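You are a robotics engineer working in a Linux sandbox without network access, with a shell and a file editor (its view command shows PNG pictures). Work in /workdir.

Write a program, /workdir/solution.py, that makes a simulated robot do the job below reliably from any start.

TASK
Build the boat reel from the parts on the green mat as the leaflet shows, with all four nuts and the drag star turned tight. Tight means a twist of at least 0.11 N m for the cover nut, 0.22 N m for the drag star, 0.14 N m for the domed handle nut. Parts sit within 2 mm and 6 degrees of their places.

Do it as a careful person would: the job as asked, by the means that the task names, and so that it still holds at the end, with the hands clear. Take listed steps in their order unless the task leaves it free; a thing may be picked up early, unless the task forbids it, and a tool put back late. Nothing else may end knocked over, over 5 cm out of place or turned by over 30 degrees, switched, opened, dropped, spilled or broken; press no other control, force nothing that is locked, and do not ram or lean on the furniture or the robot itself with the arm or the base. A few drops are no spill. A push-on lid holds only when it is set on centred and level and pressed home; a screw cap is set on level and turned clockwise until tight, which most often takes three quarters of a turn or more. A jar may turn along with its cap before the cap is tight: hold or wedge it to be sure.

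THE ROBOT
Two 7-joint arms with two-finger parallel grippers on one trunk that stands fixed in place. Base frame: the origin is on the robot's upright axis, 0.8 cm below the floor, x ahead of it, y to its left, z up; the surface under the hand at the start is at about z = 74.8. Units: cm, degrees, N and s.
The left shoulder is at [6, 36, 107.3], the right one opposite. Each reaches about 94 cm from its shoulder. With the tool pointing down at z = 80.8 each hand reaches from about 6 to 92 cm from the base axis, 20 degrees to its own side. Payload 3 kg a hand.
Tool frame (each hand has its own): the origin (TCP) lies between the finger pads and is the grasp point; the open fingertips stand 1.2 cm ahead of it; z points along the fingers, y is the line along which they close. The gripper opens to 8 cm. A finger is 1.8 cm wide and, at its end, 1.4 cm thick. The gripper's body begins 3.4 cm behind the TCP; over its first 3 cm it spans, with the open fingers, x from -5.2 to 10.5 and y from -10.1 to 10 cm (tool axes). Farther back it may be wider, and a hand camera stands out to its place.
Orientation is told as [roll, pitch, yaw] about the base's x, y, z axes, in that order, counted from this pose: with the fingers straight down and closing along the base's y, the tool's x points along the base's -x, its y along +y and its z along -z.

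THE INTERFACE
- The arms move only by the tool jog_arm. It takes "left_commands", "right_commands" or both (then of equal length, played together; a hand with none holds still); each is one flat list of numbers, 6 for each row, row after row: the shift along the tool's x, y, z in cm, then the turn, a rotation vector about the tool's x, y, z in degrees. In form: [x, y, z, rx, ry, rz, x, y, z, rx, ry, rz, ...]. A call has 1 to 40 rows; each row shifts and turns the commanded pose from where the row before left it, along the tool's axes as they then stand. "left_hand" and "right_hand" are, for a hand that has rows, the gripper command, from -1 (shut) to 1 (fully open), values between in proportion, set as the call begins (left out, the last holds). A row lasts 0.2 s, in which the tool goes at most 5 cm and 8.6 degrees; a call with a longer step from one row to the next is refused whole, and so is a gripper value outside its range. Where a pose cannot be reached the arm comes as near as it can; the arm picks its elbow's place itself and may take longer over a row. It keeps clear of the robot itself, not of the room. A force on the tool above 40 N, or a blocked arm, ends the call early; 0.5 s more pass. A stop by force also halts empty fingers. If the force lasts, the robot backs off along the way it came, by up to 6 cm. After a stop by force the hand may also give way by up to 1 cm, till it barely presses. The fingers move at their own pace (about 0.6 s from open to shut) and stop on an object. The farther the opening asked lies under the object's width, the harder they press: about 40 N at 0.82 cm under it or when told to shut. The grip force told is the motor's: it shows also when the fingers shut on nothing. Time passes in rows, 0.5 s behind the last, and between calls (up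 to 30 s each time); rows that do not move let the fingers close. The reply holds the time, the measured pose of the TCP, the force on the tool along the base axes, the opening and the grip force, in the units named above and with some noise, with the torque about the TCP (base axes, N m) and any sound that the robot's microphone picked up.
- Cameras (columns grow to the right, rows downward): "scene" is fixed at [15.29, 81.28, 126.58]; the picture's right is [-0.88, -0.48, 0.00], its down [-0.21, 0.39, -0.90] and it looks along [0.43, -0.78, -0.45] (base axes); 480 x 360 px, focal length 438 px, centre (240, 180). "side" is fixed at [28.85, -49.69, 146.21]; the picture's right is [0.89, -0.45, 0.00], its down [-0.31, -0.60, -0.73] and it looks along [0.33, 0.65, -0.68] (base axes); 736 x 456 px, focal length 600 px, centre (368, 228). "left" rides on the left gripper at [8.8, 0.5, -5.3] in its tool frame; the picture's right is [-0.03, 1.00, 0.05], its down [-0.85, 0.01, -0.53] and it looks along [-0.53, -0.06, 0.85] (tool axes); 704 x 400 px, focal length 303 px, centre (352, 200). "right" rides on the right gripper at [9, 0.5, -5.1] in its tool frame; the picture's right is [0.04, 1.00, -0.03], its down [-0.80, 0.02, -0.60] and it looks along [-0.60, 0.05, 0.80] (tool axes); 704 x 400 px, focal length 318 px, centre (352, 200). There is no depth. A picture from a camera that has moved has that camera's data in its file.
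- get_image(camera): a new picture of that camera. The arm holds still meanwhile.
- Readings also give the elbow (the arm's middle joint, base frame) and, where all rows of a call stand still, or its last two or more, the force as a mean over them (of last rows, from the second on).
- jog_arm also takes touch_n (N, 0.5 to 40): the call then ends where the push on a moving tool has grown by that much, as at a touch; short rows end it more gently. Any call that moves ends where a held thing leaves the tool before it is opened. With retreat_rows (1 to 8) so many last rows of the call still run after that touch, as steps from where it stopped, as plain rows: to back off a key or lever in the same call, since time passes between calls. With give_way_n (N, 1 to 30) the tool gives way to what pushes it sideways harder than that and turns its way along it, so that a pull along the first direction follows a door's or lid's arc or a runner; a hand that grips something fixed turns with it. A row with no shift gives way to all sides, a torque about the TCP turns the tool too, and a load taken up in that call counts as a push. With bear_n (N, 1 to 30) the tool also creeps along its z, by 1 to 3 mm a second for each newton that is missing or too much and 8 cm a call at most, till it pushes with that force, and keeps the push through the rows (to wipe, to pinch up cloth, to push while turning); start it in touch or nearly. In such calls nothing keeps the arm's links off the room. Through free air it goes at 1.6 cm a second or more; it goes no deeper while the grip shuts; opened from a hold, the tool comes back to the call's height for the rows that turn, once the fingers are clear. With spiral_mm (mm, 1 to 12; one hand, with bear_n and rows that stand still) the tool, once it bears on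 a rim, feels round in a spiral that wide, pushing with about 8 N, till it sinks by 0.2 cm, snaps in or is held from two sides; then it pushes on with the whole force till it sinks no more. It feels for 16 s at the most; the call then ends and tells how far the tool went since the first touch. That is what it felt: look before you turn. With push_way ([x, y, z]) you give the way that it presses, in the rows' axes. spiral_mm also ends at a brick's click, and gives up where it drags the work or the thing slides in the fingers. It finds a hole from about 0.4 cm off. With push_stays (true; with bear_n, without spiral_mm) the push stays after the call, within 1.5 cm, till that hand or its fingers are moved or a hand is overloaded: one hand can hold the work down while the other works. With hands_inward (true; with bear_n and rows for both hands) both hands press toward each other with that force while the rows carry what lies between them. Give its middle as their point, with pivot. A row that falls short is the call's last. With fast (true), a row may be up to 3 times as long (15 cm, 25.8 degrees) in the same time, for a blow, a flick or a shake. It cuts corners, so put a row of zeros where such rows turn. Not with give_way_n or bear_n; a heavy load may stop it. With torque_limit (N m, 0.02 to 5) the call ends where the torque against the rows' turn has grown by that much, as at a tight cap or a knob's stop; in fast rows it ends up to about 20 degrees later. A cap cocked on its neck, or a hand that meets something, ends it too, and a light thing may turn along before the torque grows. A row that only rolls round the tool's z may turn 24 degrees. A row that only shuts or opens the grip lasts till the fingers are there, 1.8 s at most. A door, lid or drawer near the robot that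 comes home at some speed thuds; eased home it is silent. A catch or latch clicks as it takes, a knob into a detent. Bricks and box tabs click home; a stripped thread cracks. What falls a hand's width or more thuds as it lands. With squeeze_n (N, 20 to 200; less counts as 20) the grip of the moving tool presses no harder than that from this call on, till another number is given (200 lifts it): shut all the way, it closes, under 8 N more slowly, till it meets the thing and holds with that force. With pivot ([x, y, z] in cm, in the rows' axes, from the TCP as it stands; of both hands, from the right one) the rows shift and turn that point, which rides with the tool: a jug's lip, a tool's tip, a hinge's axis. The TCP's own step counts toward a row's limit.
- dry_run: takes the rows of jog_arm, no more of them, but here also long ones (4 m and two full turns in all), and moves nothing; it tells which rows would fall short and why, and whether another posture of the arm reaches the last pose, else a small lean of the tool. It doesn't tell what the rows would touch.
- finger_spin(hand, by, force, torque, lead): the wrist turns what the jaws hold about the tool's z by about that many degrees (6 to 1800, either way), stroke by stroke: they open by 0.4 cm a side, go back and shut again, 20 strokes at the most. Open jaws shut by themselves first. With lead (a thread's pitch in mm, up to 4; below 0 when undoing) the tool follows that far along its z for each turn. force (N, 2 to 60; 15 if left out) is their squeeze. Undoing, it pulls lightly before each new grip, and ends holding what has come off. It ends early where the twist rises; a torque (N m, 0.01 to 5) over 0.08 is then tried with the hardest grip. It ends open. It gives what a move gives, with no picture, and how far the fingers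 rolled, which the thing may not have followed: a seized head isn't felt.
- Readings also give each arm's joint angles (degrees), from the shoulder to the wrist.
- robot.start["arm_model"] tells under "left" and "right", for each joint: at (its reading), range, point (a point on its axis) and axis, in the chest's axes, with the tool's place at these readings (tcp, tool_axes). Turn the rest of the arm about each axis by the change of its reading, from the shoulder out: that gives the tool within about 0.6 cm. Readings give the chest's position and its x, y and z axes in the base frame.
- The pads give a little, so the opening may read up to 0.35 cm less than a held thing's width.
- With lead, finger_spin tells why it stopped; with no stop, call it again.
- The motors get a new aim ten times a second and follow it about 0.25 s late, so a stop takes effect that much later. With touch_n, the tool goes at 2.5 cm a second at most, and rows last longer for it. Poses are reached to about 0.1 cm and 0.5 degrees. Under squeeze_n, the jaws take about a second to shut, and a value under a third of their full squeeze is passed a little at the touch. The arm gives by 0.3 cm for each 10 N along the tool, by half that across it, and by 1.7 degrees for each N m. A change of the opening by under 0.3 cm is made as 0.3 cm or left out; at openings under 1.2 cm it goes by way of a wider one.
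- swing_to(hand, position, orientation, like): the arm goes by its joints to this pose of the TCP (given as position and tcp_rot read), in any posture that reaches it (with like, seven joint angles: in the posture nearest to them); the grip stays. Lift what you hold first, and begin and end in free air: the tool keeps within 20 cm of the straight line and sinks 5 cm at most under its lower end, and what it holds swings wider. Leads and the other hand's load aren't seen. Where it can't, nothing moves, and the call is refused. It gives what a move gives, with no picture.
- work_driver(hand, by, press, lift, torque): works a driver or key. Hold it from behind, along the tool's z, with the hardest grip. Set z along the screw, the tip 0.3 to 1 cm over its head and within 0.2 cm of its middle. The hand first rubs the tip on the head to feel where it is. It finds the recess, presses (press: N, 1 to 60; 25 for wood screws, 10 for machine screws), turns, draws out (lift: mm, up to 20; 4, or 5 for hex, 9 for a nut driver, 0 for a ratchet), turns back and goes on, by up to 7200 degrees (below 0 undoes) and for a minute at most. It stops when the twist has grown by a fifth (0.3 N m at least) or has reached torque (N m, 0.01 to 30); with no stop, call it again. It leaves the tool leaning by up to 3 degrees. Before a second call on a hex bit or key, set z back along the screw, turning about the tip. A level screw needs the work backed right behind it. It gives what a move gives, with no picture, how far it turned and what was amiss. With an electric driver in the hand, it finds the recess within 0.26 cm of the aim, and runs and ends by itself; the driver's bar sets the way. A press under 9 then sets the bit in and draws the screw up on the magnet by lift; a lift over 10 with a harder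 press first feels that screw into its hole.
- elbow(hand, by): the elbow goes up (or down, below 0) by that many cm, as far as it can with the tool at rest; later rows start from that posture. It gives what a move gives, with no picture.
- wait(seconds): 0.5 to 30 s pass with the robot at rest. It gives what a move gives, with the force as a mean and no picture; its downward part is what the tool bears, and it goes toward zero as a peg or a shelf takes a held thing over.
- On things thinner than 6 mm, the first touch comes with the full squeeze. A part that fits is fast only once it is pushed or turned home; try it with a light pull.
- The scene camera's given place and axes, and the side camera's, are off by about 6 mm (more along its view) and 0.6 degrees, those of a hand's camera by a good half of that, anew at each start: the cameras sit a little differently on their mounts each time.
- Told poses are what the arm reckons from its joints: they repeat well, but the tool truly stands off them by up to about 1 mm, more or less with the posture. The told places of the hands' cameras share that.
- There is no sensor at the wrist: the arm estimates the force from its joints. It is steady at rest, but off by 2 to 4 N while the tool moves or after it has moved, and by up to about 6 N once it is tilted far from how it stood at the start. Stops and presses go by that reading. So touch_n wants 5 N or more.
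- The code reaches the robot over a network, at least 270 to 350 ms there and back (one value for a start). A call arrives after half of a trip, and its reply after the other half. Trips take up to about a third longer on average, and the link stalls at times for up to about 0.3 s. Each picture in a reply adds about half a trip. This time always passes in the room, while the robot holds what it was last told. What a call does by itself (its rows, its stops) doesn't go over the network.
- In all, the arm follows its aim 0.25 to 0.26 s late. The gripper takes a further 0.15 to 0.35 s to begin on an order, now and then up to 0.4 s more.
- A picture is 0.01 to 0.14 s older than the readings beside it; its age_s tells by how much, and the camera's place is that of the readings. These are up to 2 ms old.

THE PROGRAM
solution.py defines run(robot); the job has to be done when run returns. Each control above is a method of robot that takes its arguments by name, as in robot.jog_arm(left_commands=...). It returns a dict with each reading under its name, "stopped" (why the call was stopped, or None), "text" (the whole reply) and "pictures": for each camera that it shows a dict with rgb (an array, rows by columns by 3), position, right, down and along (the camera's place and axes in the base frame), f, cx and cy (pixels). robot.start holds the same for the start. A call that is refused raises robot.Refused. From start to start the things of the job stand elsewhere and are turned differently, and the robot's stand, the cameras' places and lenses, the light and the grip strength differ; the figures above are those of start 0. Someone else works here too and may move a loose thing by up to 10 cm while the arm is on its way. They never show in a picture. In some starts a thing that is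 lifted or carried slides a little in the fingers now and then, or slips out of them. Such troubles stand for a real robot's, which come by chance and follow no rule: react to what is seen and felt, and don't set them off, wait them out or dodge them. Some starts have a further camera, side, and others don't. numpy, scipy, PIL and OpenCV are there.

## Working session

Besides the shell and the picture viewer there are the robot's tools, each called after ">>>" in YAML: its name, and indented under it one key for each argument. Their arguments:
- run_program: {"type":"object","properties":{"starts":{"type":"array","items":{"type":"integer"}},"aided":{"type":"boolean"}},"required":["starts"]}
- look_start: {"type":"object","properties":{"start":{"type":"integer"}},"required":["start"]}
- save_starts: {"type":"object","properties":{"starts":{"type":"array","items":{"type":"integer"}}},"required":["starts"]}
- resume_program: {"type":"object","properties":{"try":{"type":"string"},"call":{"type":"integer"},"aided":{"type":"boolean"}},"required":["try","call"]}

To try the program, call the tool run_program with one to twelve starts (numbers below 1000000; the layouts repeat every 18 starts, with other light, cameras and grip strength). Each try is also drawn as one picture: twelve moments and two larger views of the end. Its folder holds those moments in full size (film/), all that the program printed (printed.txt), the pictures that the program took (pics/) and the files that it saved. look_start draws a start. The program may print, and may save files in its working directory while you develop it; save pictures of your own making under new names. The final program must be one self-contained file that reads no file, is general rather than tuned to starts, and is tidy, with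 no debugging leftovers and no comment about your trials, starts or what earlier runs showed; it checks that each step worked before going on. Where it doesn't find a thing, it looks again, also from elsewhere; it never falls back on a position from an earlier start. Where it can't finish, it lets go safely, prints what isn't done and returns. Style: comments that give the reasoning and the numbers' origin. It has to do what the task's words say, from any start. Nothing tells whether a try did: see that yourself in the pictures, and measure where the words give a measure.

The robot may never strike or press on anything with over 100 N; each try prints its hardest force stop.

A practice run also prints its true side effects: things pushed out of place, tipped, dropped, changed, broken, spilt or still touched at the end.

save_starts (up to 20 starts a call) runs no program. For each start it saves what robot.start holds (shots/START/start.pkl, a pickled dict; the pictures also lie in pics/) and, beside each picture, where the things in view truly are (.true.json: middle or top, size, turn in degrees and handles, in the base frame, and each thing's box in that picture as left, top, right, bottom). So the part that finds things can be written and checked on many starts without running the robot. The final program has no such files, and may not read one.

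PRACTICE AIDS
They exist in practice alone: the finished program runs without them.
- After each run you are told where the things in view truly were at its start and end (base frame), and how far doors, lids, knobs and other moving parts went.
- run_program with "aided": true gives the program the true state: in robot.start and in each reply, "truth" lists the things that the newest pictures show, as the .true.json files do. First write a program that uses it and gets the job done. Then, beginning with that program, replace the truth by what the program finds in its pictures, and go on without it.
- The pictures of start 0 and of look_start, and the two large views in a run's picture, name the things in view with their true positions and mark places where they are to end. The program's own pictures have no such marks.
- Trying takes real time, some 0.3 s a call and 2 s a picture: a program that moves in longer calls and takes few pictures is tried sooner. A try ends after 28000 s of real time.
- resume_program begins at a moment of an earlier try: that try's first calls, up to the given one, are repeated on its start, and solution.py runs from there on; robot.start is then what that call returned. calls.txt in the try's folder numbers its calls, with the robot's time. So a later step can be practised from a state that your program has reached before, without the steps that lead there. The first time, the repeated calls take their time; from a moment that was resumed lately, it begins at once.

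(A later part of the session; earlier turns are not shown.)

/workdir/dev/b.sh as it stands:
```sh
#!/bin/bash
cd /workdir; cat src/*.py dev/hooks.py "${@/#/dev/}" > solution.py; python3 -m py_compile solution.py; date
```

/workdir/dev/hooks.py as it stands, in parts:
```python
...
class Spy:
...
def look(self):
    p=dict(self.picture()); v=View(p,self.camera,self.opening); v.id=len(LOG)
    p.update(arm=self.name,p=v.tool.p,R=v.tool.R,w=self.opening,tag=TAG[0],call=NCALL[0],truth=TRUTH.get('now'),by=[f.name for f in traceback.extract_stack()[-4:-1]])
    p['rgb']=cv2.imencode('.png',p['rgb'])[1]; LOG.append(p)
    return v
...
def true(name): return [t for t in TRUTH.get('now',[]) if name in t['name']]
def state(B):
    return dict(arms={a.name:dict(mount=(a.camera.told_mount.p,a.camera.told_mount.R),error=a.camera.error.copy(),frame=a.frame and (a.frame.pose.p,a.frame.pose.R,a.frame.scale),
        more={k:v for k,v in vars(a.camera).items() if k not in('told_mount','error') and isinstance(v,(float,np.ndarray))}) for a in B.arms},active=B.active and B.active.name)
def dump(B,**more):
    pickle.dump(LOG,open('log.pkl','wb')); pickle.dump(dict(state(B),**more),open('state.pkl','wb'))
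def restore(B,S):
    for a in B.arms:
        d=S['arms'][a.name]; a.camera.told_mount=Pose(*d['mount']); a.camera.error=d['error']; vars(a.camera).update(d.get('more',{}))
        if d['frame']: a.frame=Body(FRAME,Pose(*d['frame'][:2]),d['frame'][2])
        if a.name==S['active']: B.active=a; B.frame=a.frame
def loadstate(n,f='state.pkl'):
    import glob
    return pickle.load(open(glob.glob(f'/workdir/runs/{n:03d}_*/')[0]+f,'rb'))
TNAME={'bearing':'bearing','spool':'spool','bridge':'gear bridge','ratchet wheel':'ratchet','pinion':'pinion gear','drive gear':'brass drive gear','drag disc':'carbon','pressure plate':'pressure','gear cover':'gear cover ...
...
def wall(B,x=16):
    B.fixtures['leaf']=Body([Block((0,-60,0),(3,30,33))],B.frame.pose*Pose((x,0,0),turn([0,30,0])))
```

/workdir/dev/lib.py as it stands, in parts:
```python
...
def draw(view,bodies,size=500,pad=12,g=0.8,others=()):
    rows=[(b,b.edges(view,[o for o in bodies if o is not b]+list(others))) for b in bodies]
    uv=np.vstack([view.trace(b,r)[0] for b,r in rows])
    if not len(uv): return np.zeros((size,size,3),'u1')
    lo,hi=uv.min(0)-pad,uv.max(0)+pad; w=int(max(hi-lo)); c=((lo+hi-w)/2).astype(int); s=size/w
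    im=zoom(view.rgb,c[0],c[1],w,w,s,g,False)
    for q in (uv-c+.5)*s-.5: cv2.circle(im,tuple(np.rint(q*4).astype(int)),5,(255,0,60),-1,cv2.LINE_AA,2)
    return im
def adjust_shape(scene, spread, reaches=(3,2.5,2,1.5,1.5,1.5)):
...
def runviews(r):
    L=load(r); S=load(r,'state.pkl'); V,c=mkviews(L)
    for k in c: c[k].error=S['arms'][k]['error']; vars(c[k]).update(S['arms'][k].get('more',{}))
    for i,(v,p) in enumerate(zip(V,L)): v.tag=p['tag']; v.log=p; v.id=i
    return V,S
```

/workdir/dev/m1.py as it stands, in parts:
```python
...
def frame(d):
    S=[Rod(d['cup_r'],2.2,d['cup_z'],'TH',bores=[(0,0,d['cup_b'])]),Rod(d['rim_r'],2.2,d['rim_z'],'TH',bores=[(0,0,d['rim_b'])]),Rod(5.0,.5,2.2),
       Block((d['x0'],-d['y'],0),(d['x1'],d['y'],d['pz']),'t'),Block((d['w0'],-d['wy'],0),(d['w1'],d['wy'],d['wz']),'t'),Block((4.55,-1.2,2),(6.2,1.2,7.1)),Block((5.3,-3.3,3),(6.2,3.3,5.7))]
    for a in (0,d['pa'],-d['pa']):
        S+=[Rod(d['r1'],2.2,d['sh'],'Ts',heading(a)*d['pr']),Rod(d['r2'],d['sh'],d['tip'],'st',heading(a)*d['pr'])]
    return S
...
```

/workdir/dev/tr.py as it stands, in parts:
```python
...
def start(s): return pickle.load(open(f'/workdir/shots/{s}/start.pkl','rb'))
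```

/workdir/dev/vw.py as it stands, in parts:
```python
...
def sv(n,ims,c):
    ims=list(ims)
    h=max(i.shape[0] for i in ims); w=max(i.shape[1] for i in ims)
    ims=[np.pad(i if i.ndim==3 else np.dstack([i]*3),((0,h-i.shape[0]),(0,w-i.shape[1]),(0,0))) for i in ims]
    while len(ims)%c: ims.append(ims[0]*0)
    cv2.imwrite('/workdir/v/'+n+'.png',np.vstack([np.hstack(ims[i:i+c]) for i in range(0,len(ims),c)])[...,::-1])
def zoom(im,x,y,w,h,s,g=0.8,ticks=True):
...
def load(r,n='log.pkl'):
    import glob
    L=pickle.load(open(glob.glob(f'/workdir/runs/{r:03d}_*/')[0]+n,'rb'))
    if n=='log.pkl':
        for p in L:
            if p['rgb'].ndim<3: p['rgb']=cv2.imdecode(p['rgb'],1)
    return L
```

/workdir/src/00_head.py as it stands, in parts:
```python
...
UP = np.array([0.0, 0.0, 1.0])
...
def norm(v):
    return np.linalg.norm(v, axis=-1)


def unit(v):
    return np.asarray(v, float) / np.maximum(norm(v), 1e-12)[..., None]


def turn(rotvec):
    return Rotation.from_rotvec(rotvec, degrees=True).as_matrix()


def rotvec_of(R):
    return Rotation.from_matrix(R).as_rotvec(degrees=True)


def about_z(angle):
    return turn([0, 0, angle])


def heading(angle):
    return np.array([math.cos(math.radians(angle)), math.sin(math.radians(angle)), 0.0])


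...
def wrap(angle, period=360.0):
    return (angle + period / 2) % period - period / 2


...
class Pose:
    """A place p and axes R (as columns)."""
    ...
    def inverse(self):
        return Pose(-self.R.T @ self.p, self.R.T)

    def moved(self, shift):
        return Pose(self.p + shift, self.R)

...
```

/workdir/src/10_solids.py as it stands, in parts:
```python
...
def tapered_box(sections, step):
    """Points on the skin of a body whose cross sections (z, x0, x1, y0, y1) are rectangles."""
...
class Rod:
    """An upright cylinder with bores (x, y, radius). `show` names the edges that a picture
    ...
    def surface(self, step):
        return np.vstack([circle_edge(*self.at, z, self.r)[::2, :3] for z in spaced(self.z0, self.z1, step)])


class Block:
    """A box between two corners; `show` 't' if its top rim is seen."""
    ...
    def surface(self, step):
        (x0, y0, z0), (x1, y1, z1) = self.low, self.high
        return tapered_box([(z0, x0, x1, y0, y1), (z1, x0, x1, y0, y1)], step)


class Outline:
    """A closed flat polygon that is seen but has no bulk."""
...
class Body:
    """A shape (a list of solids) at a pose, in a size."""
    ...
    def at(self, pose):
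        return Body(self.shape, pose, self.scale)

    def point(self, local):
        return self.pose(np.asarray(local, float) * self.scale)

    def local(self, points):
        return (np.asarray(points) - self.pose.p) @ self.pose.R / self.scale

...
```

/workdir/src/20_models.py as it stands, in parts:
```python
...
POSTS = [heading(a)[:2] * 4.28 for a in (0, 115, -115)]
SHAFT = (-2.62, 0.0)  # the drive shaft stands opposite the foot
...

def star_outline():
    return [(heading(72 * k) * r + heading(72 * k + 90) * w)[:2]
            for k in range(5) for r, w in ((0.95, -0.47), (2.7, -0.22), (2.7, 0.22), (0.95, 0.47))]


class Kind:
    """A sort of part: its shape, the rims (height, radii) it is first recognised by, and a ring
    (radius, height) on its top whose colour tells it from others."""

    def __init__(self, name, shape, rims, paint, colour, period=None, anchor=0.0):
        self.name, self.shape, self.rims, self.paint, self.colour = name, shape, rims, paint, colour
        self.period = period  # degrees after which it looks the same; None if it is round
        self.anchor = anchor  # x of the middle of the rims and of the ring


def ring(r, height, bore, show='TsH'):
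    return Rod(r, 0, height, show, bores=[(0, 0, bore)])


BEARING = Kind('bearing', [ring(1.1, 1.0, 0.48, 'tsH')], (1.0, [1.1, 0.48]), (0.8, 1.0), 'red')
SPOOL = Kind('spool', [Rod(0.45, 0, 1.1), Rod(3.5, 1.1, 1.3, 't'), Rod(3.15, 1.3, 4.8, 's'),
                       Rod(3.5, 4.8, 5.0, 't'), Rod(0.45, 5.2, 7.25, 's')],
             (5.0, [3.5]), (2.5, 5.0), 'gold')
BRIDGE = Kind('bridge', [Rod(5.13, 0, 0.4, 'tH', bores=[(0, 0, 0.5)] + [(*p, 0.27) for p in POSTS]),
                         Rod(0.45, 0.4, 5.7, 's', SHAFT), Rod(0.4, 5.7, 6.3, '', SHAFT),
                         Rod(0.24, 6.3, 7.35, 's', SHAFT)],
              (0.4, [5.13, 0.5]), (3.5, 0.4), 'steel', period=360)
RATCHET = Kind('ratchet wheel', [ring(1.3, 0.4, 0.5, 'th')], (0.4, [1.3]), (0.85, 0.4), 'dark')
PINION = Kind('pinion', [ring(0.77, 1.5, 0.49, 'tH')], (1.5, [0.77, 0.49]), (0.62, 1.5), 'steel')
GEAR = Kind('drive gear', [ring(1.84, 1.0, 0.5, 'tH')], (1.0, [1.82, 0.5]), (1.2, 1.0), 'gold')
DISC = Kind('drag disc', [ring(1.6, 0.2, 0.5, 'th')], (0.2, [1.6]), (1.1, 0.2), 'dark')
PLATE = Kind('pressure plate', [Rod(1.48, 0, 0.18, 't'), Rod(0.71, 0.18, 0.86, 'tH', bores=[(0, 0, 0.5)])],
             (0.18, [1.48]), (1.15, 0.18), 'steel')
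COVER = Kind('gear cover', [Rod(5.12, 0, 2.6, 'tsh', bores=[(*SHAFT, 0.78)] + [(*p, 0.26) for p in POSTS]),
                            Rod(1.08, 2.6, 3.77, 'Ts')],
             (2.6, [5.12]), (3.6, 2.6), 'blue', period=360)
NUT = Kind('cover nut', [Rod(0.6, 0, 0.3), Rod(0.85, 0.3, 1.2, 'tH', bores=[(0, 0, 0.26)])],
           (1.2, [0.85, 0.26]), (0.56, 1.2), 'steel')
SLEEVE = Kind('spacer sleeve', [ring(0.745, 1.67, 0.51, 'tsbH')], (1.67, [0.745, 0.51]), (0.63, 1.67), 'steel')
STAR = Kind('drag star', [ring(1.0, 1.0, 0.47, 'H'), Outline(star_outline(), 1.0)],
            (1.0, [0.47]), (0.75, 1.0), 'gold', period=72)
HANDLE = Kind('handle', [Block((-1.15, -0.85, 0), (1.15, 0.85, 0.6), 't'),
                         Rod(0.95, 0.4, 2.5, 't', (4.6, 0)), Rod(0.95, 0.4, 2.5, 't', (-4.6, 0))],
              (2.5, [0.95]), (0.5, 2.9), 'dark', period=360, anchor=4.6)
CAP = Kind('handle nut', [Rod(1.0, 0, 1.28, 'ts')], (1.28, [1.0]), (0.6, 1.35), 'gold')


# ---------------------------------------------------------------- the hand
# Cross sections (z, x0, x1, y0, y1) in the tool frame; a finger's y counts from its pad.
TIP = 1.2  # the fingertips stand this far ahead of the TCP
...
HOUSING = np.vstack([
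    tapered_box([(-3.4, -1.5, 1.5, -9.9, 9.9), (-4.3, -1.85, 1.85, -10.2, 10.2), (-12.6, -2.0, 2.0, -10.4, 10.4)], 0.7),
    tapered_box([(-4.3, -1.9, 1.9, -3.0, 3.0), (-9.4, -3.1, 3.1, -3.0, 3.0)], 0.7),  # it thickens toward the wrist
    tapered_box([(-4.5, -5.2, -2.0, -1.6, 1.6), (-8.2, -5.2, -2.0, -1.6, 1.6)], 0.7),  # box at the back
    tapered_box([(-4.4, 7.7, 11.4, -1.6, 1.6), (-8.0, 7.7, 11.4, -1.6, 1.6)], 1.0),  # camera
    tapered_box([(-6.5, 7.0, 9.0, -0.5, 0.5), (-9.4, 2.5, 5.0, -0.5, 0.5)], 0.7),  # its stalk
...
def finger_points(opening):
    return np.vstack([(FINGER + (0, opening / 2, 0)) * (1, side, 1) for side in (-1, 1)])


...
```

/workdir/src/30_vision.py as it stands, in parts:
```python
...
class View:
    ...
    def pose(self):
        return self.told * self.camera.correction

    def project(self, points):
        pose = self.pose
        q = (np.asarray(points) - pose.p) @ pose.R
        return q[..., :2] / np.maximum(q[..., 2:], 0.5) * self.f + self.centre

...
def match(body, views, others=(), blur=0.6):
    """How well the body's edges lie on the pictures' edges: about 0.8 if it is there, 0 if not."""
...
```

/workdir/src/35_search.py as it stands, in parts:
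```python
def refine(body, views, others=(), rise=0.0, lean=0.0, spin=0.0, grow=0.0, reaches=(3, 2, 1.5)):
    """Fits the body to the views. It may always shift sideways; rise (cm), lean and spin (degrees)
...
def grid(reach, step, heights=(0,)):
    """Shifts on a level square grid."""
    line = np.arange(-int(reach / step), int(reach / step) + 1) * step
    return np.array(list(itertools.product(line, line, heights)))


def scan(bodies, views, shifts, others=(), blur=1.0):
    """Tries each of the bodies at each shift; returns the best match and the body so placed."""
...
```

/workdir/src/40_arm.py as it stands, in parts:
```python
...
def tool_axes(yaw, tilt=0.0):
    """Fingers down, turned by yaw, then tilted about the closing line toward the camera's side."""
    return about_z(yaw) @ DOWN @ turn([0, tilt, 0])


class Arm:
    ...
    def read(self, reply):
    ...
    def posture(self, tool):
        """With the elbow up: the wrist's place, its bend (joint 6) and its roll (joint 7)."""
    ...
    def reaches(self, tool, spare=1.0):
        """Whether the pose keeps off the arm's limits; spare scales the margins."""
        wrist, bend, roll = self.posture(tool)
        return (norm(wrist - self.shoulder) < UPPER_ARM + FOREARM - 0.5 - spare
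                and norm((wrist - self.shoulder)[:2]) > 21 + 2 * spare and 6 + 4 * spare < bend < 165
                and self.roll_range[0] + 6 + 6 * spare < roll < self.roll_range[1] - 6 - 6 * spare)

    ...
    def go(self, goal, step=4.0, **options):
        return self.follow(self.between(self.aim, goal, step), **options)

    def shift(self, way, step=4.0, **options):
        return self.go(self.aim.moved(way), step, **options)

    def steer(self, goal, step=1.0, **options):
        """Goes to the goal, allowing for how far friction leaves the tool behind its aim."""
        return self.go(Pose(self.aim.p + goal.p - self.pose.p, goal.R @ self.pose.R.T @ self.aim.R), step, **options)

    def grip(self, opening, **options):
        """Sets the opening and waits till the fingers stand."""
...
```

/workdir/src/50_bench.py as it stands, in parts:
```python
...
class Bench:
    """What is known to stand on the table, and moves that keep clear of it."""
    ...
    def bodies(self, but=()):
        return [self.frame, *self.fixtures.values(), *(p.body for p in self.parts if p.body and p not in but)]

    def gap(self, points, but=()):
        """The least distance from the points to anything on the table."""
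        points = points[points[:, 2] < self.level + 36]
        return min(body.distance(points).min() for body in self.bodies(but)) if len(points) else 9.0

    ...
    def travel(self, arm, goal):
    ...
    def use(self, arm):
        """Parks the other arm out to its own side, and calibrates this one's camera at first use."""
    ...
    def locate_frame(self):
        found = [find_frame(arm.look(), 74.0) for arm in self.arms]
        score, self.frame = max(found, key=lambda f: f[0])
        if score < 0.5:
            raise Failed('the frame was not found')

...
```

View /workdir/v/a.png

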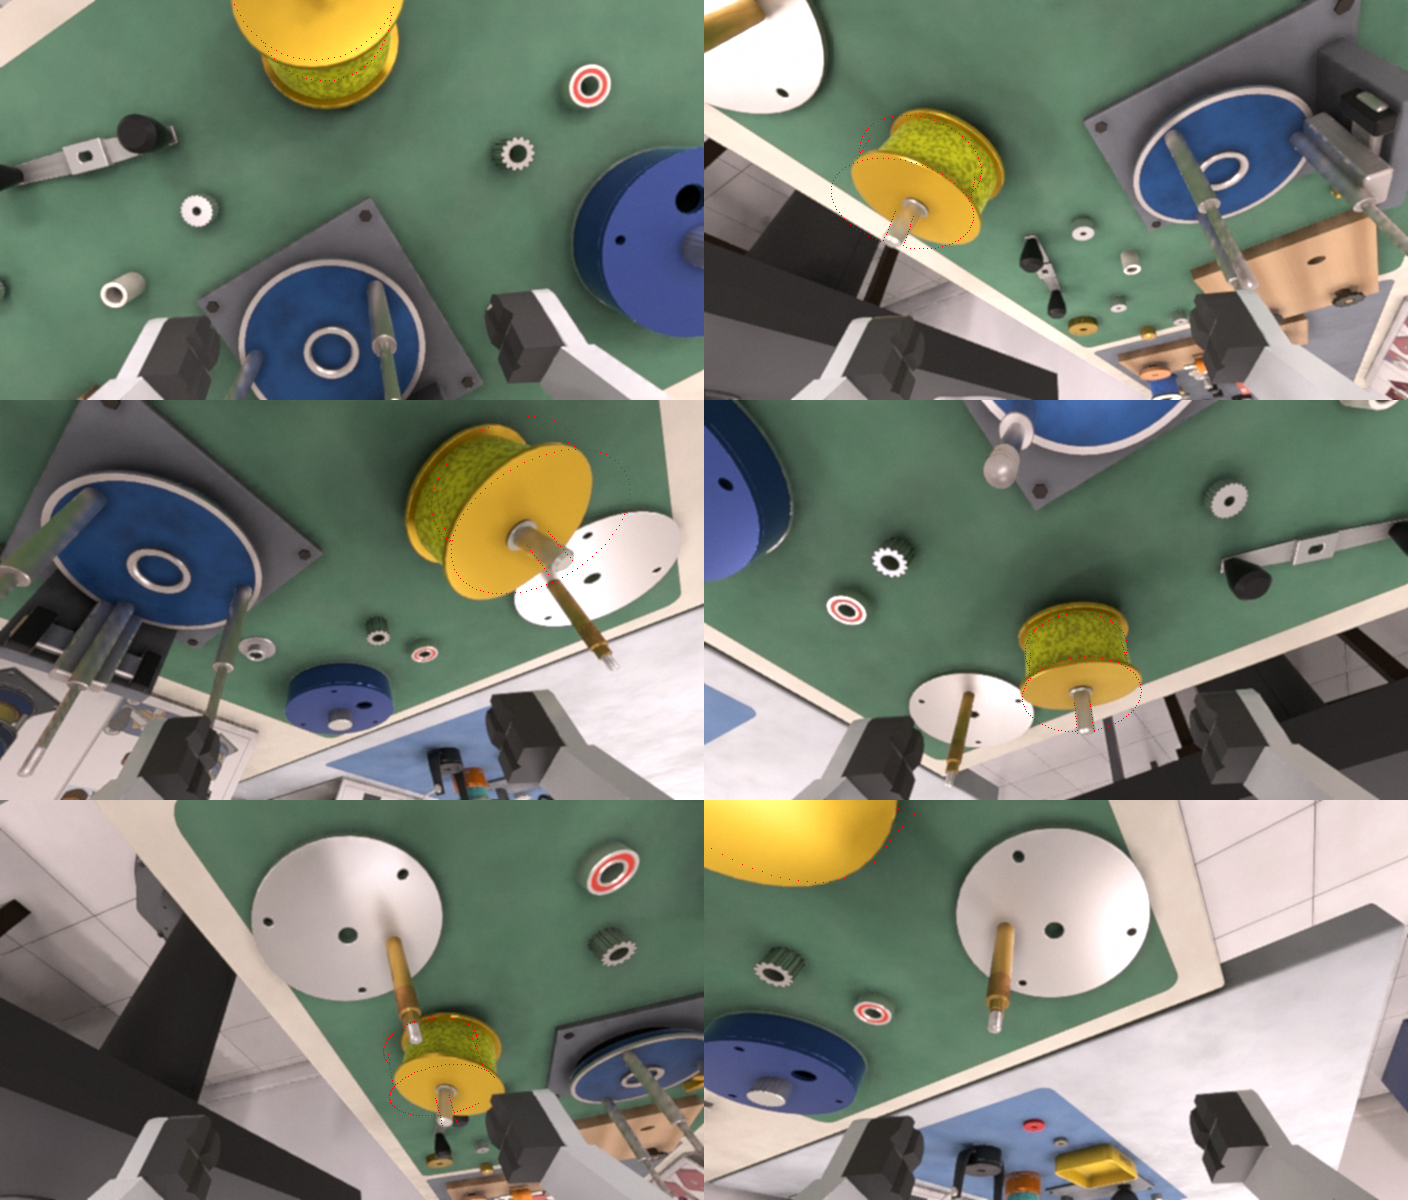

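```bash
cd /workdir/dev && cat > m3.py <<'E'
from lib import *
V,S=runviews(7); s=.977; vs=[V[i] for i in (12,13,14,15,17,18)]
print([t for t in vs[1].log['truth'] if 'spool' in t['name']])
bs=[Body(SPOOL.shape,Pose(np.array([48.3,8.4,73.2])-heading(a)*1.2,turn(heading(a+90)*19)),s) for a in range(0,360,10)]
sc,b=scan(bs,vs,grid(.5,.1)); print(sc,b.pose.p,b.pose.R[:,2])
b=refine(b,vs,rise=.3,lean=5,reaches=(6,4,3,2)); print(b.pose.p,b.pose.tilt,match(b,vs))
fn=lambda d:[Rod(d['R'],d['z0'],d['z1'],'tb'),Rod(d['lr'],d['z1'],d['z2'],'s'),Rod(d['R'],d['z2'],d['z3'],'tb'),Rod(d['cr'],d['z3'],d['z4'],'t'),Rod(d['r'],d['z4'],d['z5']-.08,'s'),Rod(d['r']-.08,7.15,d['z5'],'t')]
D=dict(R=3.5,z0=1.1,z1=1.3,lr=3.15,z2=4.8,z3=5.0,cr=.65,z4=5.15,r=.45,z5=7.3); K=list(D)
def body(x): return Body(fn({k:D[k]+v for k,v in zip(K,x[5:])}),Pose(b.pose.p+x[:3],b.pose.R@turn([x[3],x[4],0])),s)
x,C=adjust_shape(lambda x:(lambda b:[(v,b,()) for v in vs])(body(x)),[1,1,1,5,5]+[.2]*(len(K)-1)+[1e-4],(5,4,3,2,1.5,1.5))
c=body(x); print(c.pose.p,c.pose.tilt,match(c,vs),{k:round(float(D[k]+v),3) for k,v in zip(K,x[5:])})
ims=[draw(v,[c],440,6) for v in vs[1:5]]
br=Body(BRIDGE.shape,Pose([46.333,19.864,73.15],about_z(141.24)),s)
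for i in (14,17,18,19):
    v=V[i]; p=br.point([*SHAFT,6]); uv=v.project(p); w=int(4*v.f/norm(v.pose.p-p)); x0,y0=int(uv[0]-w/2),int(uv[1]-w/2); k=440/w
    im=zoom(v.rgb,x0,y0,w,w,k,.8,False); e=unit((v.pose.p-p)*(1,1,0))
    for z in np.arange(4,7.6,.5):
        q=(v.project(br.point([*SHAFT,z])+np.cross(e,UP)*.5)-(x0,y0)+.5)*k; cv2.circle(im,tuple(q.astype(int)),2,(255,0,0),-1); cv2.putText(im,str(z),tuple(q.astype(int)+(5,4)),0,.4,(0,0,255))
    ims.append(im)
sv('a',ims,4)
E
python3 m3.py
```

```text
[{'name': 'boat reel spool', 'centre': [48.3, 8.3, 76.6], 'size': [6.9, 6.9, 7.1], 'yaw': 122.0, 'tilt': 18, 'foot_top_z': [71.8, 81.4]}]
0.6196047647275524 [49.539  7.6   73.2  ] [-0.282  0.163  0.946]
[49.347  7.748 73.066] 16.729491633294945 0.6797553769391738
[49.341  7.799 73.045] 17.44892399926818 0.7928314621450544 {'R': 3.581, 'z0': 1.273, 'z1': 1.279, 'lr': 3.187, 'z2': 4.958, 'z3': 4.958, 'cr': 0.71, 'z4': 5.181, 'r': 0.478, 'z5': 7.3}
```

View /workdir/v/a.png

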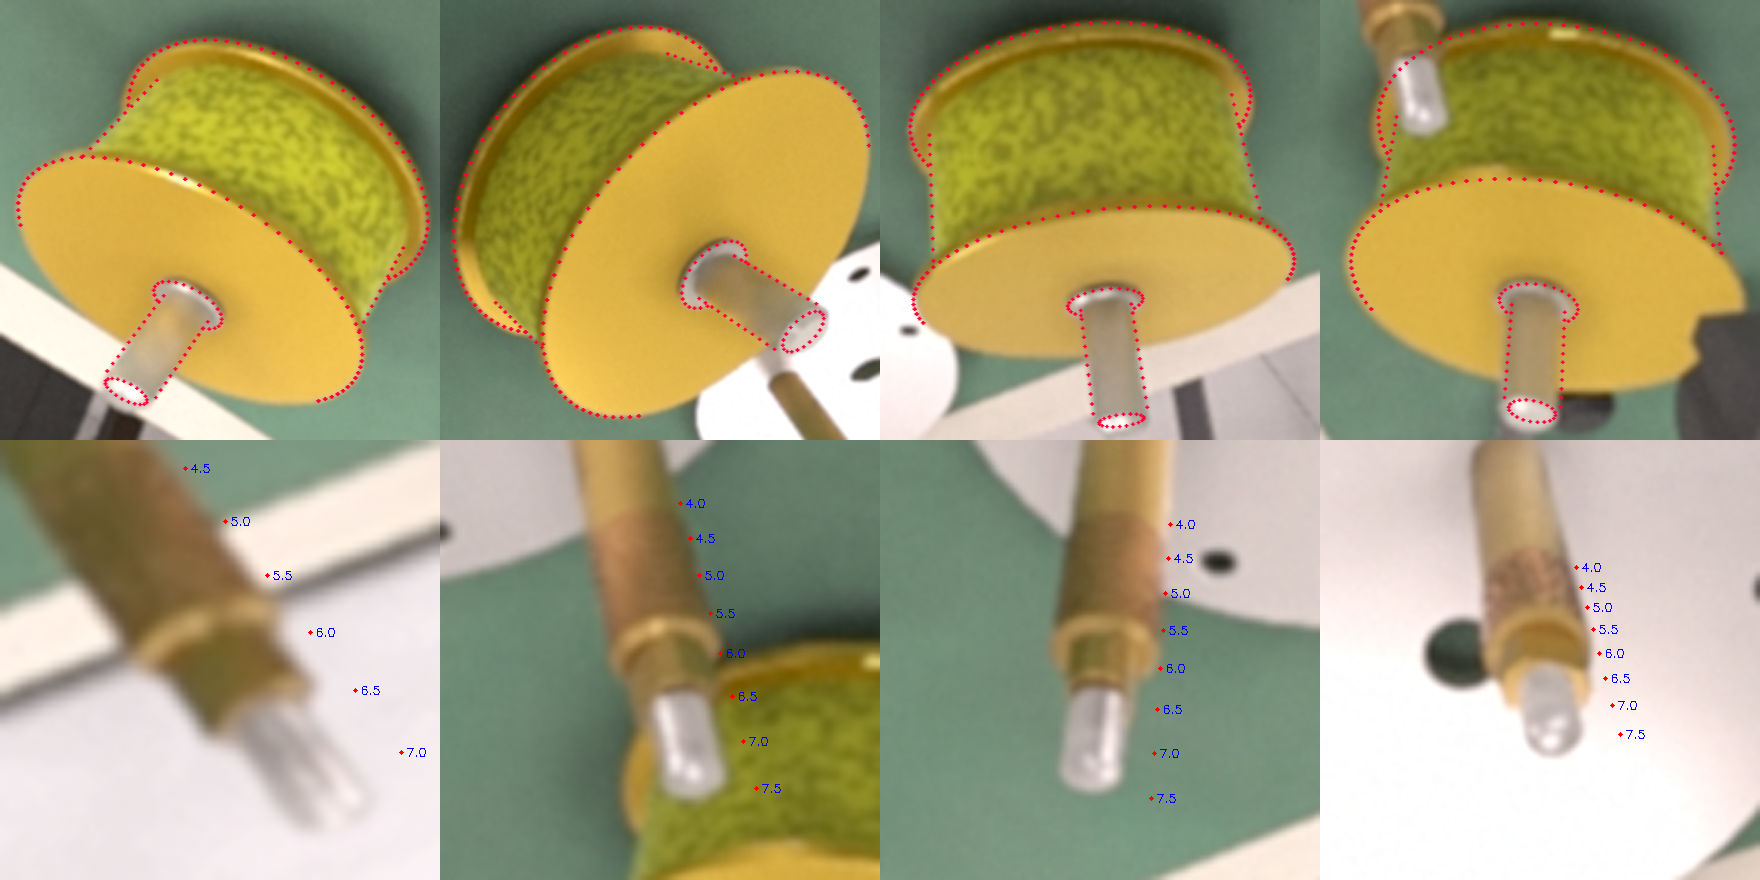

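```bash
cd /workdir && python3 - <<'E'
s=open('src/20_models.py').read()
a=s.index('def star_outline'); b=s.index('# ---------------------------------------------------------------- the hand')
s=s[:a]+'''class Kind:
    """A sort of part.

    rims: (height, radii) of the circles that it is first recognised by.
    paint: (radius, height) of a ring on its top, whose colour tells it from others.
    hold: (width, height of the fingertips) of the grip; `at` is the grip's middle, and `closing`
          the tool's yaws against the part if not all will do.
    period: degrees after which it looks the same; None if it is round.
    """

    def __init__(self, name, shape, rims, paint, colour, hold, at=(0, 0), closing=None, period=None):
        self.name, self.shape, self.rims, self.paint, self.colour = name, shape, rims, paint, colour
        (self.width, self.tips), self.at, self.closing, self.period = hold, at, closing, period
        skin = np.vstack([solid.surface(0.5) for solid in shape])
        self.skin, self.radius, self.height = skin, norm(skin[:, :2]).max(), skin[:, 2].max()


def ring(r, height, bore, show='TsH'):
    return Rod(r, 0, height, show, bores=[(0, 0, bore)])


def star_shape():
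    corners = [heading(72 * k) * r + heading(72 * k + 90) * w
               for k in range(5) for r, w in ((0.65, -0.47), (2.66, -0.235), (2.66, 0.235))]
    arms = [Rod(w, 0.3, 1.0, '', heading(72 * k) * r) for k in range(5) for r, w in ((1.3, 0.38), (1.9, 0.3), (2.4, 0.24))]
    return [Rod(1.05, 0, 0.5), ring(0.78, 1.0, 0.515, 'H'), Outline(corners, 1.0), *arms]


def handle_shape():
    slot = [(0.42 * math.cos(a), np.clip(0.42 * math.sin(a), -0.29, 0.29)) for a in np.arange(16) * math.pi / 8]
    shape = [Block((-1.04, -0.8, 0), (1.04, 0.8, 0.6), 't'), Outline(slot, 0.6, -1), Block((-5, -0.5, 0), (5, 0.5, 0.3))]
    for end in (-1, 1):
        shape += [Outline([(end * 1.0, -0.69), (end * 5.06, -0.52), (end * 5.06, 0.52), (end * 1.0, 0.69)], 0.3),
                  Rod(0.6, 0.3, 1.6, '', (end * 4.59, 0)), Rod(0.8, 1.6, 2.6, '', (end * 4.59, 0)),
                  Rod(0.98, 2.6, 2.68, 't', (end * 4.59, 0)), Rod(0.7, 2.68, 3.0, '', (end * 4.59, 0))]
    return shape


BEARING = Kind('bearing', [ring(1.09, 1.0, 0.5), Rod(1.0, 0.99, 1.0, 'H', bores=[(0, 0, 0.9)]),
                           Rod(0.66, 0.99, 1.0, 'T', bores=[(0, 0, 0.6)])],
               (1.0, [1.1, 0.5]), (0.78, 1.0), 'red', (2.2, 0.47))
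SPOOL = Kind('spool', [Rod(0.47, 0, 1.2), Rod(3.57, 1.22, 1.28, 't'), Rod(3.18, 1.3, 4.9, 's'), Rod(3.57, 4.9, 4.96, 't'),
                       Rod(0.71, 5.0, 5.18, 't'), Rod(0.475, 5.18, 7.22, 's'), Rod(0.4, 7.22, 7.3, 't')],
             (4.96, [3.55]), (2.5, 5.0), 'gold', (0.94, 5.5))
BRIDGE = Kind('bridge', [Rod(5.13, 0, 0.4, 'tH', bores=[(0, 0, 0.5)] + [(*p, 0.27) for p in POSTS]),
                         Rod(0.47, 0.4, 5.8, 'st', SHAFT), Rod(0.3, 5.8, 6.4, '', SHAFT),
                         Rod(0.24, 6.4, 7.35, 's', SHAFT)],
              (0.4, [5.13, 0.5]), (3.5, 0.4), 'steel', (0.94, 4.0), SHAFT, period=360)
RATCHET = Kind('ratchet wheel', [ring(1.28, 0.4, 0.5, 'h'),
                                 Outline([heading(30 * k) * r for k in range(12) for r in (1.54, 1.3)], 0.4)],
               (0.4, [1.42]), (0.9, 0.4), 'dark', (2.75, -0.4), period=30)
PINION = Kind('pinion', [ring(0.77, 1.5, 0.49, 'tH')], (1.5, [0.77, 0.49]), (0.62, 1.5), 'steel', (1.56, 0.7))
GEAR = Kind('drive gear', [ring(1.84, 1.0, 0.5, 'tH')], (1.0, [1.82, 0.5]), (1.2, 1.0), 'gold', (3.54, 0.3))
DISC = Kind('drag disc', [ring(1.59, 0.2, 0.52, 'th')], (0.2, [1.6]), (1.1, 0.2), 'dark', (3.2, -0.4))
PLATE = Kind('pressure plate', [Rod(1.48, 0, 0.18, 't'), Rod(0.71, 0.18, 0.86, 'tH', bores=[(0, 0, 0.5)])],
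             (0.18, [1.48]), (1.15, 0.18), 'steel', (1.42, 0.3))
COVER = Kind('gear cover', [Rod(5.12, 0, 2.6, 'tsh', bores=[(*SHAFT, 0.78)] + [(*p, 0.26) for p in POSTS]),
                            Rod(1.08, 2.6, 3.77, 'Ts')],
             (2.6, [5.12]), (3.6, 2.6), 'blue', (2.16, 2.85), period=360)
NUT = Kind('cover nut', [Rod(0.6, 0, 0.3), Rod(0.85, 0.3, 1.2, 'tH', bores=[(0, 0, 0.26)])],
           (1.2, [0.85, 0.26]), (0.56, 1.2), 'steel', (1.66, 0.25))
SLEEVE = Kind('spacer sleeve', [ring(0.745, 1.67, 0.51, 'tsbH')], (1.67, [0.745, 0.51]), (0.63, 1.67), 'steel', (1.48, 0.5))
STAR = Kind('drag star', star_shape(), (1.0, [0.515]), (0.7, 1.0), 'gold', (4.2, 0.2), closing=range(18, 360, 36), period=72)
HANDLE = Kind('handle', handle_shape(), (2.68, [0.98]), (0.5, 3.0), 'dark', (1.6, 0.12), closing=(0, 180), period=180)
CAP = Kind('handle nut', [Rod(1.0, 0, 1.25, 'ts'), Rod(0.6, 1.25, 1.46)], (1.25, [1.0]), (0.6, 1.35), 'gold', (1.94, 0.25))


'''+s[b:]
s=s.replace("tapered_box([(-3.4, -1.5, 1.5, -9.9, 9.9), (-4.3, -1.85, 1.85, -10.2, 10.2), (-12.6, -2.0, 2.0, -10.4, 10.4)], 0.7),",
"tapered_box([(-3.4, -1.5, 1.5, -9.9, 9.9), (-4.3, -1.85, 1.85, -10.2, 10.2)], 0.45),\n    tapered_box([(-4.3, -1.85, 1.85, -10.2, 10.2), (-12.6, -2.0, 2.0, -10.4, 10.4)], 0.9),")
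open('src/20_models.py','w').write(s)
E
cat > src/60_parts.py <<'E'
# ---------------------------------------------------------------- the parts and their places

class Part:
    """One part of the kit. seat: its place in the frame's axes. entry: the height in those axes at
    which its foot first meets what guides it. torque: the twist that it needs, if it is screwed."""

    def __init__(self, kind, at, z, entry, torque=None):
        self.kind, self.seat, self.entry, self.torque = kind, np.array([*at, z]), entry, torque
        self.body = None  # where it is; None while that is not known, or while it is held
        self.done = False

    def places(self, frame):
        """The poses in which it sits right."""
        yaws = {BRIDGE: [0], COVER: [0], HANDLE: [-90, 90]}.get(self.kind, range(0, 360, 6))
        return [Pose(frame.point(self.seat), frame.pose.R @ about_z(yaw)) for yaw in yaws]


def kit():
    """The parts in the leaflet's order. Each seat's height is the sum of what lies under it."""
    middle, post_tips, shaft_tip = (0, 0), 11.55, 15.07
    return [Part(BEARING, middle, 2.38, 2.78), Part(SPOOL, middle, 2.4, 3.38), Part(BRIDGE, middle, 7.67, post_tips),
            Part(RATCHET, SHAFT, 8.07, shaft_tip), Part(PINION, middle, 8.07, 9.7), Part(GEAR, SHAFT, 8.47, shaft_tip),
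            Part(DISC, SHAFT, 9.47, shaft_tip), Part(PLATE, SHAFT, 9.67, shaft_tip), Part(COVER, middle, 8.07, post_tips),
            *(Part(NUT, post, 10.67, post_tips, 0.11) for post in POSTS),
            Part(SLEEVE, SHAFT, 10.55, shaft_tip), Part(STAR, SHAFT, 12.25, shaft_tip, 0.22),
            Part(HANDLE, SHAFT, 13.47, shaft_tip), Part(CAP, SHAFT, 14.07, shaft_tip, 0.14)]


def grasp_of(kind, scale, yaw, tilt):
    """The tool's pose against the part, with the fingertips' lowest edge at the kind's height."""
    under = TIP * math.cos(math.radians(tilt)) + 0.9 * abs(math.sin(math.radians(tilt)))
    return Pose(np.array([*kind.at, kind.tips]) * scale + under * UP, tool_axes(yaw, tilt))


E
cat > dev/sk.py <<'E'
def assign(B,T):
    B.parts=kit(); used=[]
    for p in B.parts:
        k=p.kind
        for t in T:
            if TNAME[k.name] in t['name'] and t not in used:
                used.append(t); p.body=Body(k.shape,Pose([*t['centre'][:2],t['foot_top_z'][0]],about_z(t['yaw']+(90 if k in (BRIDGE,COVER) else 0))),B.frame.scale); break
def clearance(B,tool,opening,part):
    return min(B.gap(tool(np.vstack([HOUSING,finger_points(opening)])),[part]),1.5)
def plan(B,part,lift=0,arms=None,yaws=None,tilts=(0,-4,4,-8,8,-12,12,-16,-20,-25,-30)):
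    k=part.kind; s=B.frame.scale; best=(1e9,)
    for tilt in tilts:
        if abs(tilt)/10>best[0]: break
        for arm in arms or B.arms:
            def cost(tool,op):
                if not (arm.reaches(tool) and arm.reaches(tool.moved(8*UP))): return 1e9
                c=clearance(B,tool,op,part)
                return (1.5-c)**3*2+abs(arm.posture(tool)[2]+20)/300+(20 if c<.1 else 0)
            free=len(part.places(B.frame))>2
            def place(g): return min([(cost((p*g).moved(lift*UP),k.width*s+.8),i,p) for i,p in enumerate(part.places(B.frame))])
            if free: pl=place(grasp_of(k,s,0,tilt))
            for yaw in yaws or k.closing or range(0,360,10):
                g=grasp_of(k,s,yaw,tilt); c=cost(part.body.pose*g,k.width*s+1.6)
                if c>best[0]: continue
                q=(pl[0],0,pl[2]*Pose(R=about_z(-yaw))) if free else place(g)
                c+=q[0]+abs(tilt)/10+(0 if arm is B.active else .5)
                if c<best[0]: best=(c,arm,g,q[2],yaw,tilt)
    c,arm,g,q,yaw,tilt=best
    print('plan',k.name,arm.name,'cost %.2f'%c,'yaw',yaw,'tilt',tilt,'place yaw %.0f'%wrap((q*g).yaw+180-B.frame.pose.yaw),'clear %.2f %.2f'%(clearance(B,part.body.pose*g,k.width*s+1.6,part),clearance(B,(q*g).moved(lift*UP),k.width*s+.8,part)))
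    return arm,g,q
def tr(part): return [(t['centre'],t.get('yaw'),t.get('tilt'),t['foot_top_z'][0]) for t in true(TNAME[part.kind.name])]
def pick(B,part,arm,g,**gr):
    k=part.kind; s=B.frame.scale; B.use(arm); TAG[0]='pick '+k.name; spin=5 if k.period else 0
    B.travel(arm,(part.body.pose*g).moved(10*UP)); arm.grip(min(8,k.width*s+(1.6 if k.radius<3 else 3)))
    others=B.bodies([part]); views=[arm.look()]; b=part.body; print('  truth',tr(part))
    b=scan([b.at(b.pose*Pose(R=about_z(a))) for a in (np.arange(-15,15,3) if k is RATCHET else np.arange(-36,36,3) if k is STAR else [0])],views,grid(1,.07),others)[1]; b=refine(b,views,others,spin=spin)
    print('  A',b.pose.p,'%.2f'%match(b,views,others))
    arm.go((b.pose*g).moved(2.5*UP),rest=2); views.append(arm.look()); b=refine(b,views,others,rise=.2,spin=spin)
    print('  B',b.pose.p,'%.2f'%match(b,views,others))
    arm.steer(b.pose*g,.4,touch_n=6,rest=2); views.append(arm.look()); b=refine(b,views,others,rise=.2,spin=spin)
    print('  C',b.pose.p,'%.2f'%match(b,views,others),'tool err',arm.pose.p-(b.pose*g).p)
    arm.grip(0,**gr); v=arm.look(); d=refine(b,[v],others,spin=spin)
    print('  D',d.pose.p,'%.2f'%match(d,[v],others),'w %.2f'%(arm.opening/s),arm.grip_force,arm.force)
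    arm.load=d.at(v.tool.inverse()*d.pose); part.body=None; print('  load',arm.load.pose.p,'want',g.inverse().p)
    arm.shift(2*UP,.7); arm.shift(8*UP)
def hover(B,part,arm,q,up=1.5):
    k=part.kind; s=B.frame.scale; TAG[0]='place '+k.name; spin=5 if k.period else 0
    h=(part.entry-part.seat[2])*s; rel=B.frame.pose.inverse()*q
    B.travel(arm,(q*arm.load.pose.inverse()).moved(max(h+4,13-part.seat[2])*UP))
    views=[arm.look()]
    arm.go((q*arm.load.pose.inverse()).moved((h+up)*UP),1.0,rest=2,touch_n=8); views.append(arm.look())
    held=arm.load.at(views[-1].tool*arm.load.pose)
    d=refine(held,views[-1:],spin=spin); print('  held',(views[-1].tool.inverse()*d.pose).p,'%.2f'%match(d,views[-1:]))
    e=refine(held,views[-1:],spin=spin,rise=.3,lean=5); print('  held6',(views[-1].tool.inverse()*e.pose).p,rotvec_of(views[-1].tool.R.T@e.pose.R@held.pose.R.T@views[-1].tool.R),'%.2f'%match(e,views[-1:]),tr(part),d.pose.p)
    arm.load=d.at(views[-1].tool.inverse()*d.pose)
    for v in views:
        f=refine(B.frame,[v],[p.body for p in B.parts if p.done]+[arm.load.at(v.tool*arm.load.pose)],rise=.1,spin=1); print('  frame',f.pose.p-B.frame.pose.p,'%.2f'%(f.pose.yaw-B.frame.pose.yaw))
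    return f.pose*rel
def foot(B,arm): return B.frame.local((arm.pose*arm.load.pose).p)
def lower(B,part,arm,q,to=-.3,**o):
    s=B.frame.scale; h=(part.entry-part.seat[2])*s; T=q*arm.load.pose.inverse()
    arm.steer(T.moved((h+.4)*UP),.4,rest=2); print('  err',arm.pose.p-T.p)
    ok=arm.steer(T.moved(to*UP),.15,touch_n=6,rest=1,**o); print('  lowered',ok,'foot',foot(B,arm),'seat',part.seat,arm.force)
def release(B,part,arm,q):
    k=part.kind; s=B.frame.scale
    arm.grip(k.width*s+.8); arm.load=None; part.body=Body(k.shape,q,s); part.done=True; TAG[0]='check '+k.name
    views=[]
    arm.shift(2*UP,.7,rest=1); views.append(arm.look()); arm.shift(8*UP,rest=2); views.append(arm.look()); others=B.bodies([part])
    b=refine(part.body,views,others,rise=.3,spin=5 if k.period else 0); print('  placed',B.frame.local(b.pose.p),'%.2f'%match(b,views,others),tr(part),'want',q.p)
def save(B):
    dump(B,parts=[(p.body and (p.body.pose.p,p.body.pose.R),p.done) for p in B.parts],ck=CK)
CK={}
def checkpoint(B,name):
    CK[name]=dict(state(B),call=NCALL[0],parts=[(p.body and (p.body.pose.p,p.body.pose.R),p.done) for p in B.parts],aims=[(a.aim.p,a.aim.R) for a in B.arms]); print('CHECKPOINT',name,NCALL[0])
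def resume(B,n,name):
    S=loadstate(n)['ck'][name]; restore(B,S); B.parts=kit(); NCALL[0]=S['call']
    for p,(b,d) in zip(B.parts,S['parts']): p.body=b and Body(p.kind.shape,Pose(*b),B.frame.scale); p.done=d
    for a,x in zip(B.arms,S['aims']): a.aim=Pose(*x)
E
cat > dev/e6.py <<'E'
def run(robot):
    robot=Spy(robot); B=Bench(robot); L,R=B.arms; t=time.time(); T=robot.start['truth']
    try:
        B.locate_frame(); assign(B,T); wall(B)
        for a in (R,L):
            TAG[0]='cal'; B.use(a); print(a.name,a.camera.error,a.frame.pose.p,a.frame.pose.yaw,a.frame.scale,time.time()-t,NCALL)
        for i,part in enumerate(B.parts[:3]):
            checkpoint(B,i)
            arm,g,q=plan(B,part); rel=B.frame.pose.inverse()*q; pick(B,part,arm,g); q=hover(B,part,arm,B.frame.pose*rel); lower(B,part,arm,q); arm.look(); release(B,part,arm,q)
        checkpoint(B,3)
        print(time.time()-t,NCALL)
    finally: save(B)
E
dev/b.sh sk.py e6.py
```

```text
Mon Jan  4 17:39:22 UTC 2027
```

>>> run_program:
  starts: [14]
  aided: true

```text
start 14: the program ran to its end; ended at 208 s after 105 calls; force stops 1, the hardest at 45 N; side effects: none; picture: runs/008_start14/film.png
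truly, at the start (base frame, cm): red sealed bearing middle [67.5, 11.4, 75.0], turned 107.0 degrees; boat reel spool middle [67.6, -4.6, 78.2], turned -60.0 degrees; gear bridge middle [39.9, 31.7, 78.1], turned 146.0 degrees; pinion gear middle [72.3, 12.1, 75.3], turned 21.0 degrees; dark ratchet wheel middle [73.1, -11.7, 76.6], turned -60.0 degrees; brass drive gear middle [52.8, 15.6, 75.0], turned 145.0 degrees; carbon drag disc middle [66.4, -15.5, 76.6], turned -60.0 degrees; pressure plate middle [74.9, 6.8, 75.0], turned -61.0 degrees; gear cover middle [62.2, 25.3, 76.4], turned 89.0 degrees; white spacer sleeve middle [62.6, 14.8, 75.3], turned -53.0 degrees; twin grip handle middle [47.1, 5.1, 76.0], turned 41.0 degrees; cover nut middle [44.6, -22.1, 75.1], turned -73.0 degrees; cover nut middle [45.0, -3.8, 75.1], turned 12.0 degrees; cover nut middle [50.8, -1.1, 75.1], turned -23.0 degrees; drag star middle [48.5, -10.6, 75.0], turned -136.0 degrees; domed handle nut middle [40.6, -12.7, 75.2], turned -127.0 degrees
truly, at the end (base frame, cm): red sealed bearing middle [58.9, 5.4, 77.8], turned 94.0 degrees; boat reel spool middle [59.6, 5.7, 81.5], turned -61.0 degrees; gear bridge middle [59.1, 5.5, 86.4], turned -82.0 degrees; pinion gear middle [72.3, 12.1, 75.3], turned 21.0 degrees; dark ratchet wheel middle [73.1, -11.7, 76.6], turned -60.0 degrees; brass drive gear middle [52.8, 15.6, 75.0], turned 145.0 degrees; carbon drag disc middle [66.4, -15.5, 76.6], turned -60.0 degrees; pressure plate middle [74.9, 6.8, 75.0], turned -61.0 degrees; gear cover middle [62.2, 25.3, 76.4], turned 89.0 degrees; white spacer sleeve middle [62.6, 14.8, 75.3], turned -53.0 degrees; twin grip handle middle [47.1, 5.1, 76.0], turned 41.0 degrees; cover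 nut middle [44.6, -22.1, 75.1], turned -73.0 degrees; cover nut middle [45.0, -3.8, 75.1], turned 12.0 degrees; cover nut middle [50.8, -1.1, 75.1], turned -23.0 degrees; drag star middle [48.5, -10.6, 75.0], turned -136.0 degrees; domed handle nut middle [40.6, -12.7, 75.2], turned -127.0 degrees
 w 3.94 0.1 stops so far: 1, the hardest at 45 N
  B [39.97 31.57 74.36] 0.91
  [87]  l {'touch_n': 6} [41.32, 33.77, 79.47] [-0.1, 4.2, -73.5] F [-0.2, -0.4, 1.4] T [0.01, 0.14, 0.13] w 3.94 0.1 stops so far: 1, the hardest at 45 N
  C [39.96 31.58 74.4 ] 0.89 tool err [-0.05  0.09 -0.05]
  [89]  l {'left_hand': -1.0} [41.32, 33.77, 79.47] [0.0, 4.2, -73.5] F [-0.7, -0.5, 1.3] T [0.02, 0.08, 0.12] w 0.94 38.5 stops so far: 1, the hardest at 45 N
  [90]  l  [41.31, 33.77, 79.47] [0.0, 4.2, -73.5] F [-0.8, -0.4, 1.3] T [0.0, 0.09, 0.12] w 0.94 38.2 stops so far: 1, the hardest at 45 N
  D [39.9  31.55 74.4 ] 0.88 w 0.98 38.2 [-0.8 -0.4  1.3]
  load [-2.1  -1.98  4.93] want [-1.98 -1.93  4.99]
  [92]  l  [41.34, 33.75, 81.52] [0.0, 4.2, -73.5] F [-0.5, -0.5, -0.8] T [-0.02, 0.03, 0.02] w 0.94 37.7 stops so far: 1, the hardest at 45 N
  [93]  l  [41.43, 33.75, 89.53] [0.0, 4.3, -73.5] F [0.4, 0.8, -0.6] T [-0.12, -0.07, 0.1] w 0.94 38.1 stops so far: 1, the hardest at 45 N
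  [94]  l  [56.85, 5.13, 94.84] [0.3, 4.5, 57.8] F [-0.5, 0.0, -1.6] T [-0.03, 0.04, 0.06] w 0.94 37.8 stops so far: 1, the hardest at 45 N
  [96]  l {'touch_n': 8} [56.82, 5.14, 92.31] [0.4, 4.5, 57.8] F [0.2, -0.5, -0.5] T [-0.04, 0.21, 0.21] w 0.94 38.0 stops so far: 1, the hardest at 45 N
  held [-2.08 -1.98  4.93] 0.83
  held6 [-2.06 -1.97  4.9 ] [-0.16  0.01  0.25] 0.84 [([59.3, 5.4, 90.9], -83.0, 1, 87.3)] [59.35  5.49 87.2 ]
  frame [-0.01  0.01  0.03] 0.06
  frame [-0.03 -0.03  0.01] -0.05
  [98]  l  [56.88, 5.14, 91.17] [0.2, 4.2, 58.3] F [-0.4, 0.7, -0.5] T [-0.02, -0.02, 0.24] w 0.94 37.9 stops so far: 1, the hardest at 45 N
  err [-0.    0.01  4.15]
  [99]  l {'touch_n': 6} [56.94, 5.2, 90.55] [0.2, 4.1, 58.3] F [0.7, 0.1, -0.5] T [0.04, 0.09, 0.11] w 0.94 37.7 stops so far: 1, the hardest at 45 N | stopped in row 8 (left hand): TOUCH
  lowered False foot [ 0.04  0.06 11.34] seat [0.   0.   7.67] [ 0.7  0.1 -0.5]
  [101]  l {'left_hand': -0.57} [56.87, 5.15, 90.53] [0.2, 4.1, 58.3] F [-0.3, -0.3, 0.0] T [0.07, 0.08, 0.15] w 1.75 0.0 stops so far: 1, the hardest at 45 N
  [102]  l  [56.85, 5.12, 92.53] [0.2, 4.1, 58.3] F [1.2, 0.0, -0.2] T [-0.09, 0.14, 0.08] w 1.75 0.2 stops so far: 1, the hardest at 45 N
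  [104]  l  [56.91, 5.16, 100.56] [0.2, 4.1, 58.3] F [-1.2, -0.9, 0.2] T [0.07, -0.14, 0.14] w 1.75 0.0 stops so far: 1, the hardest at 45 N
  placed [0.02 0.13 8.03] 0.33 [([59.1, 5.5, 86.4], -82.0, 6, 82.2)] want [59.46  5.55 81.95]
CHECKPOINT 3 105
151.06632685661316 [105]
```

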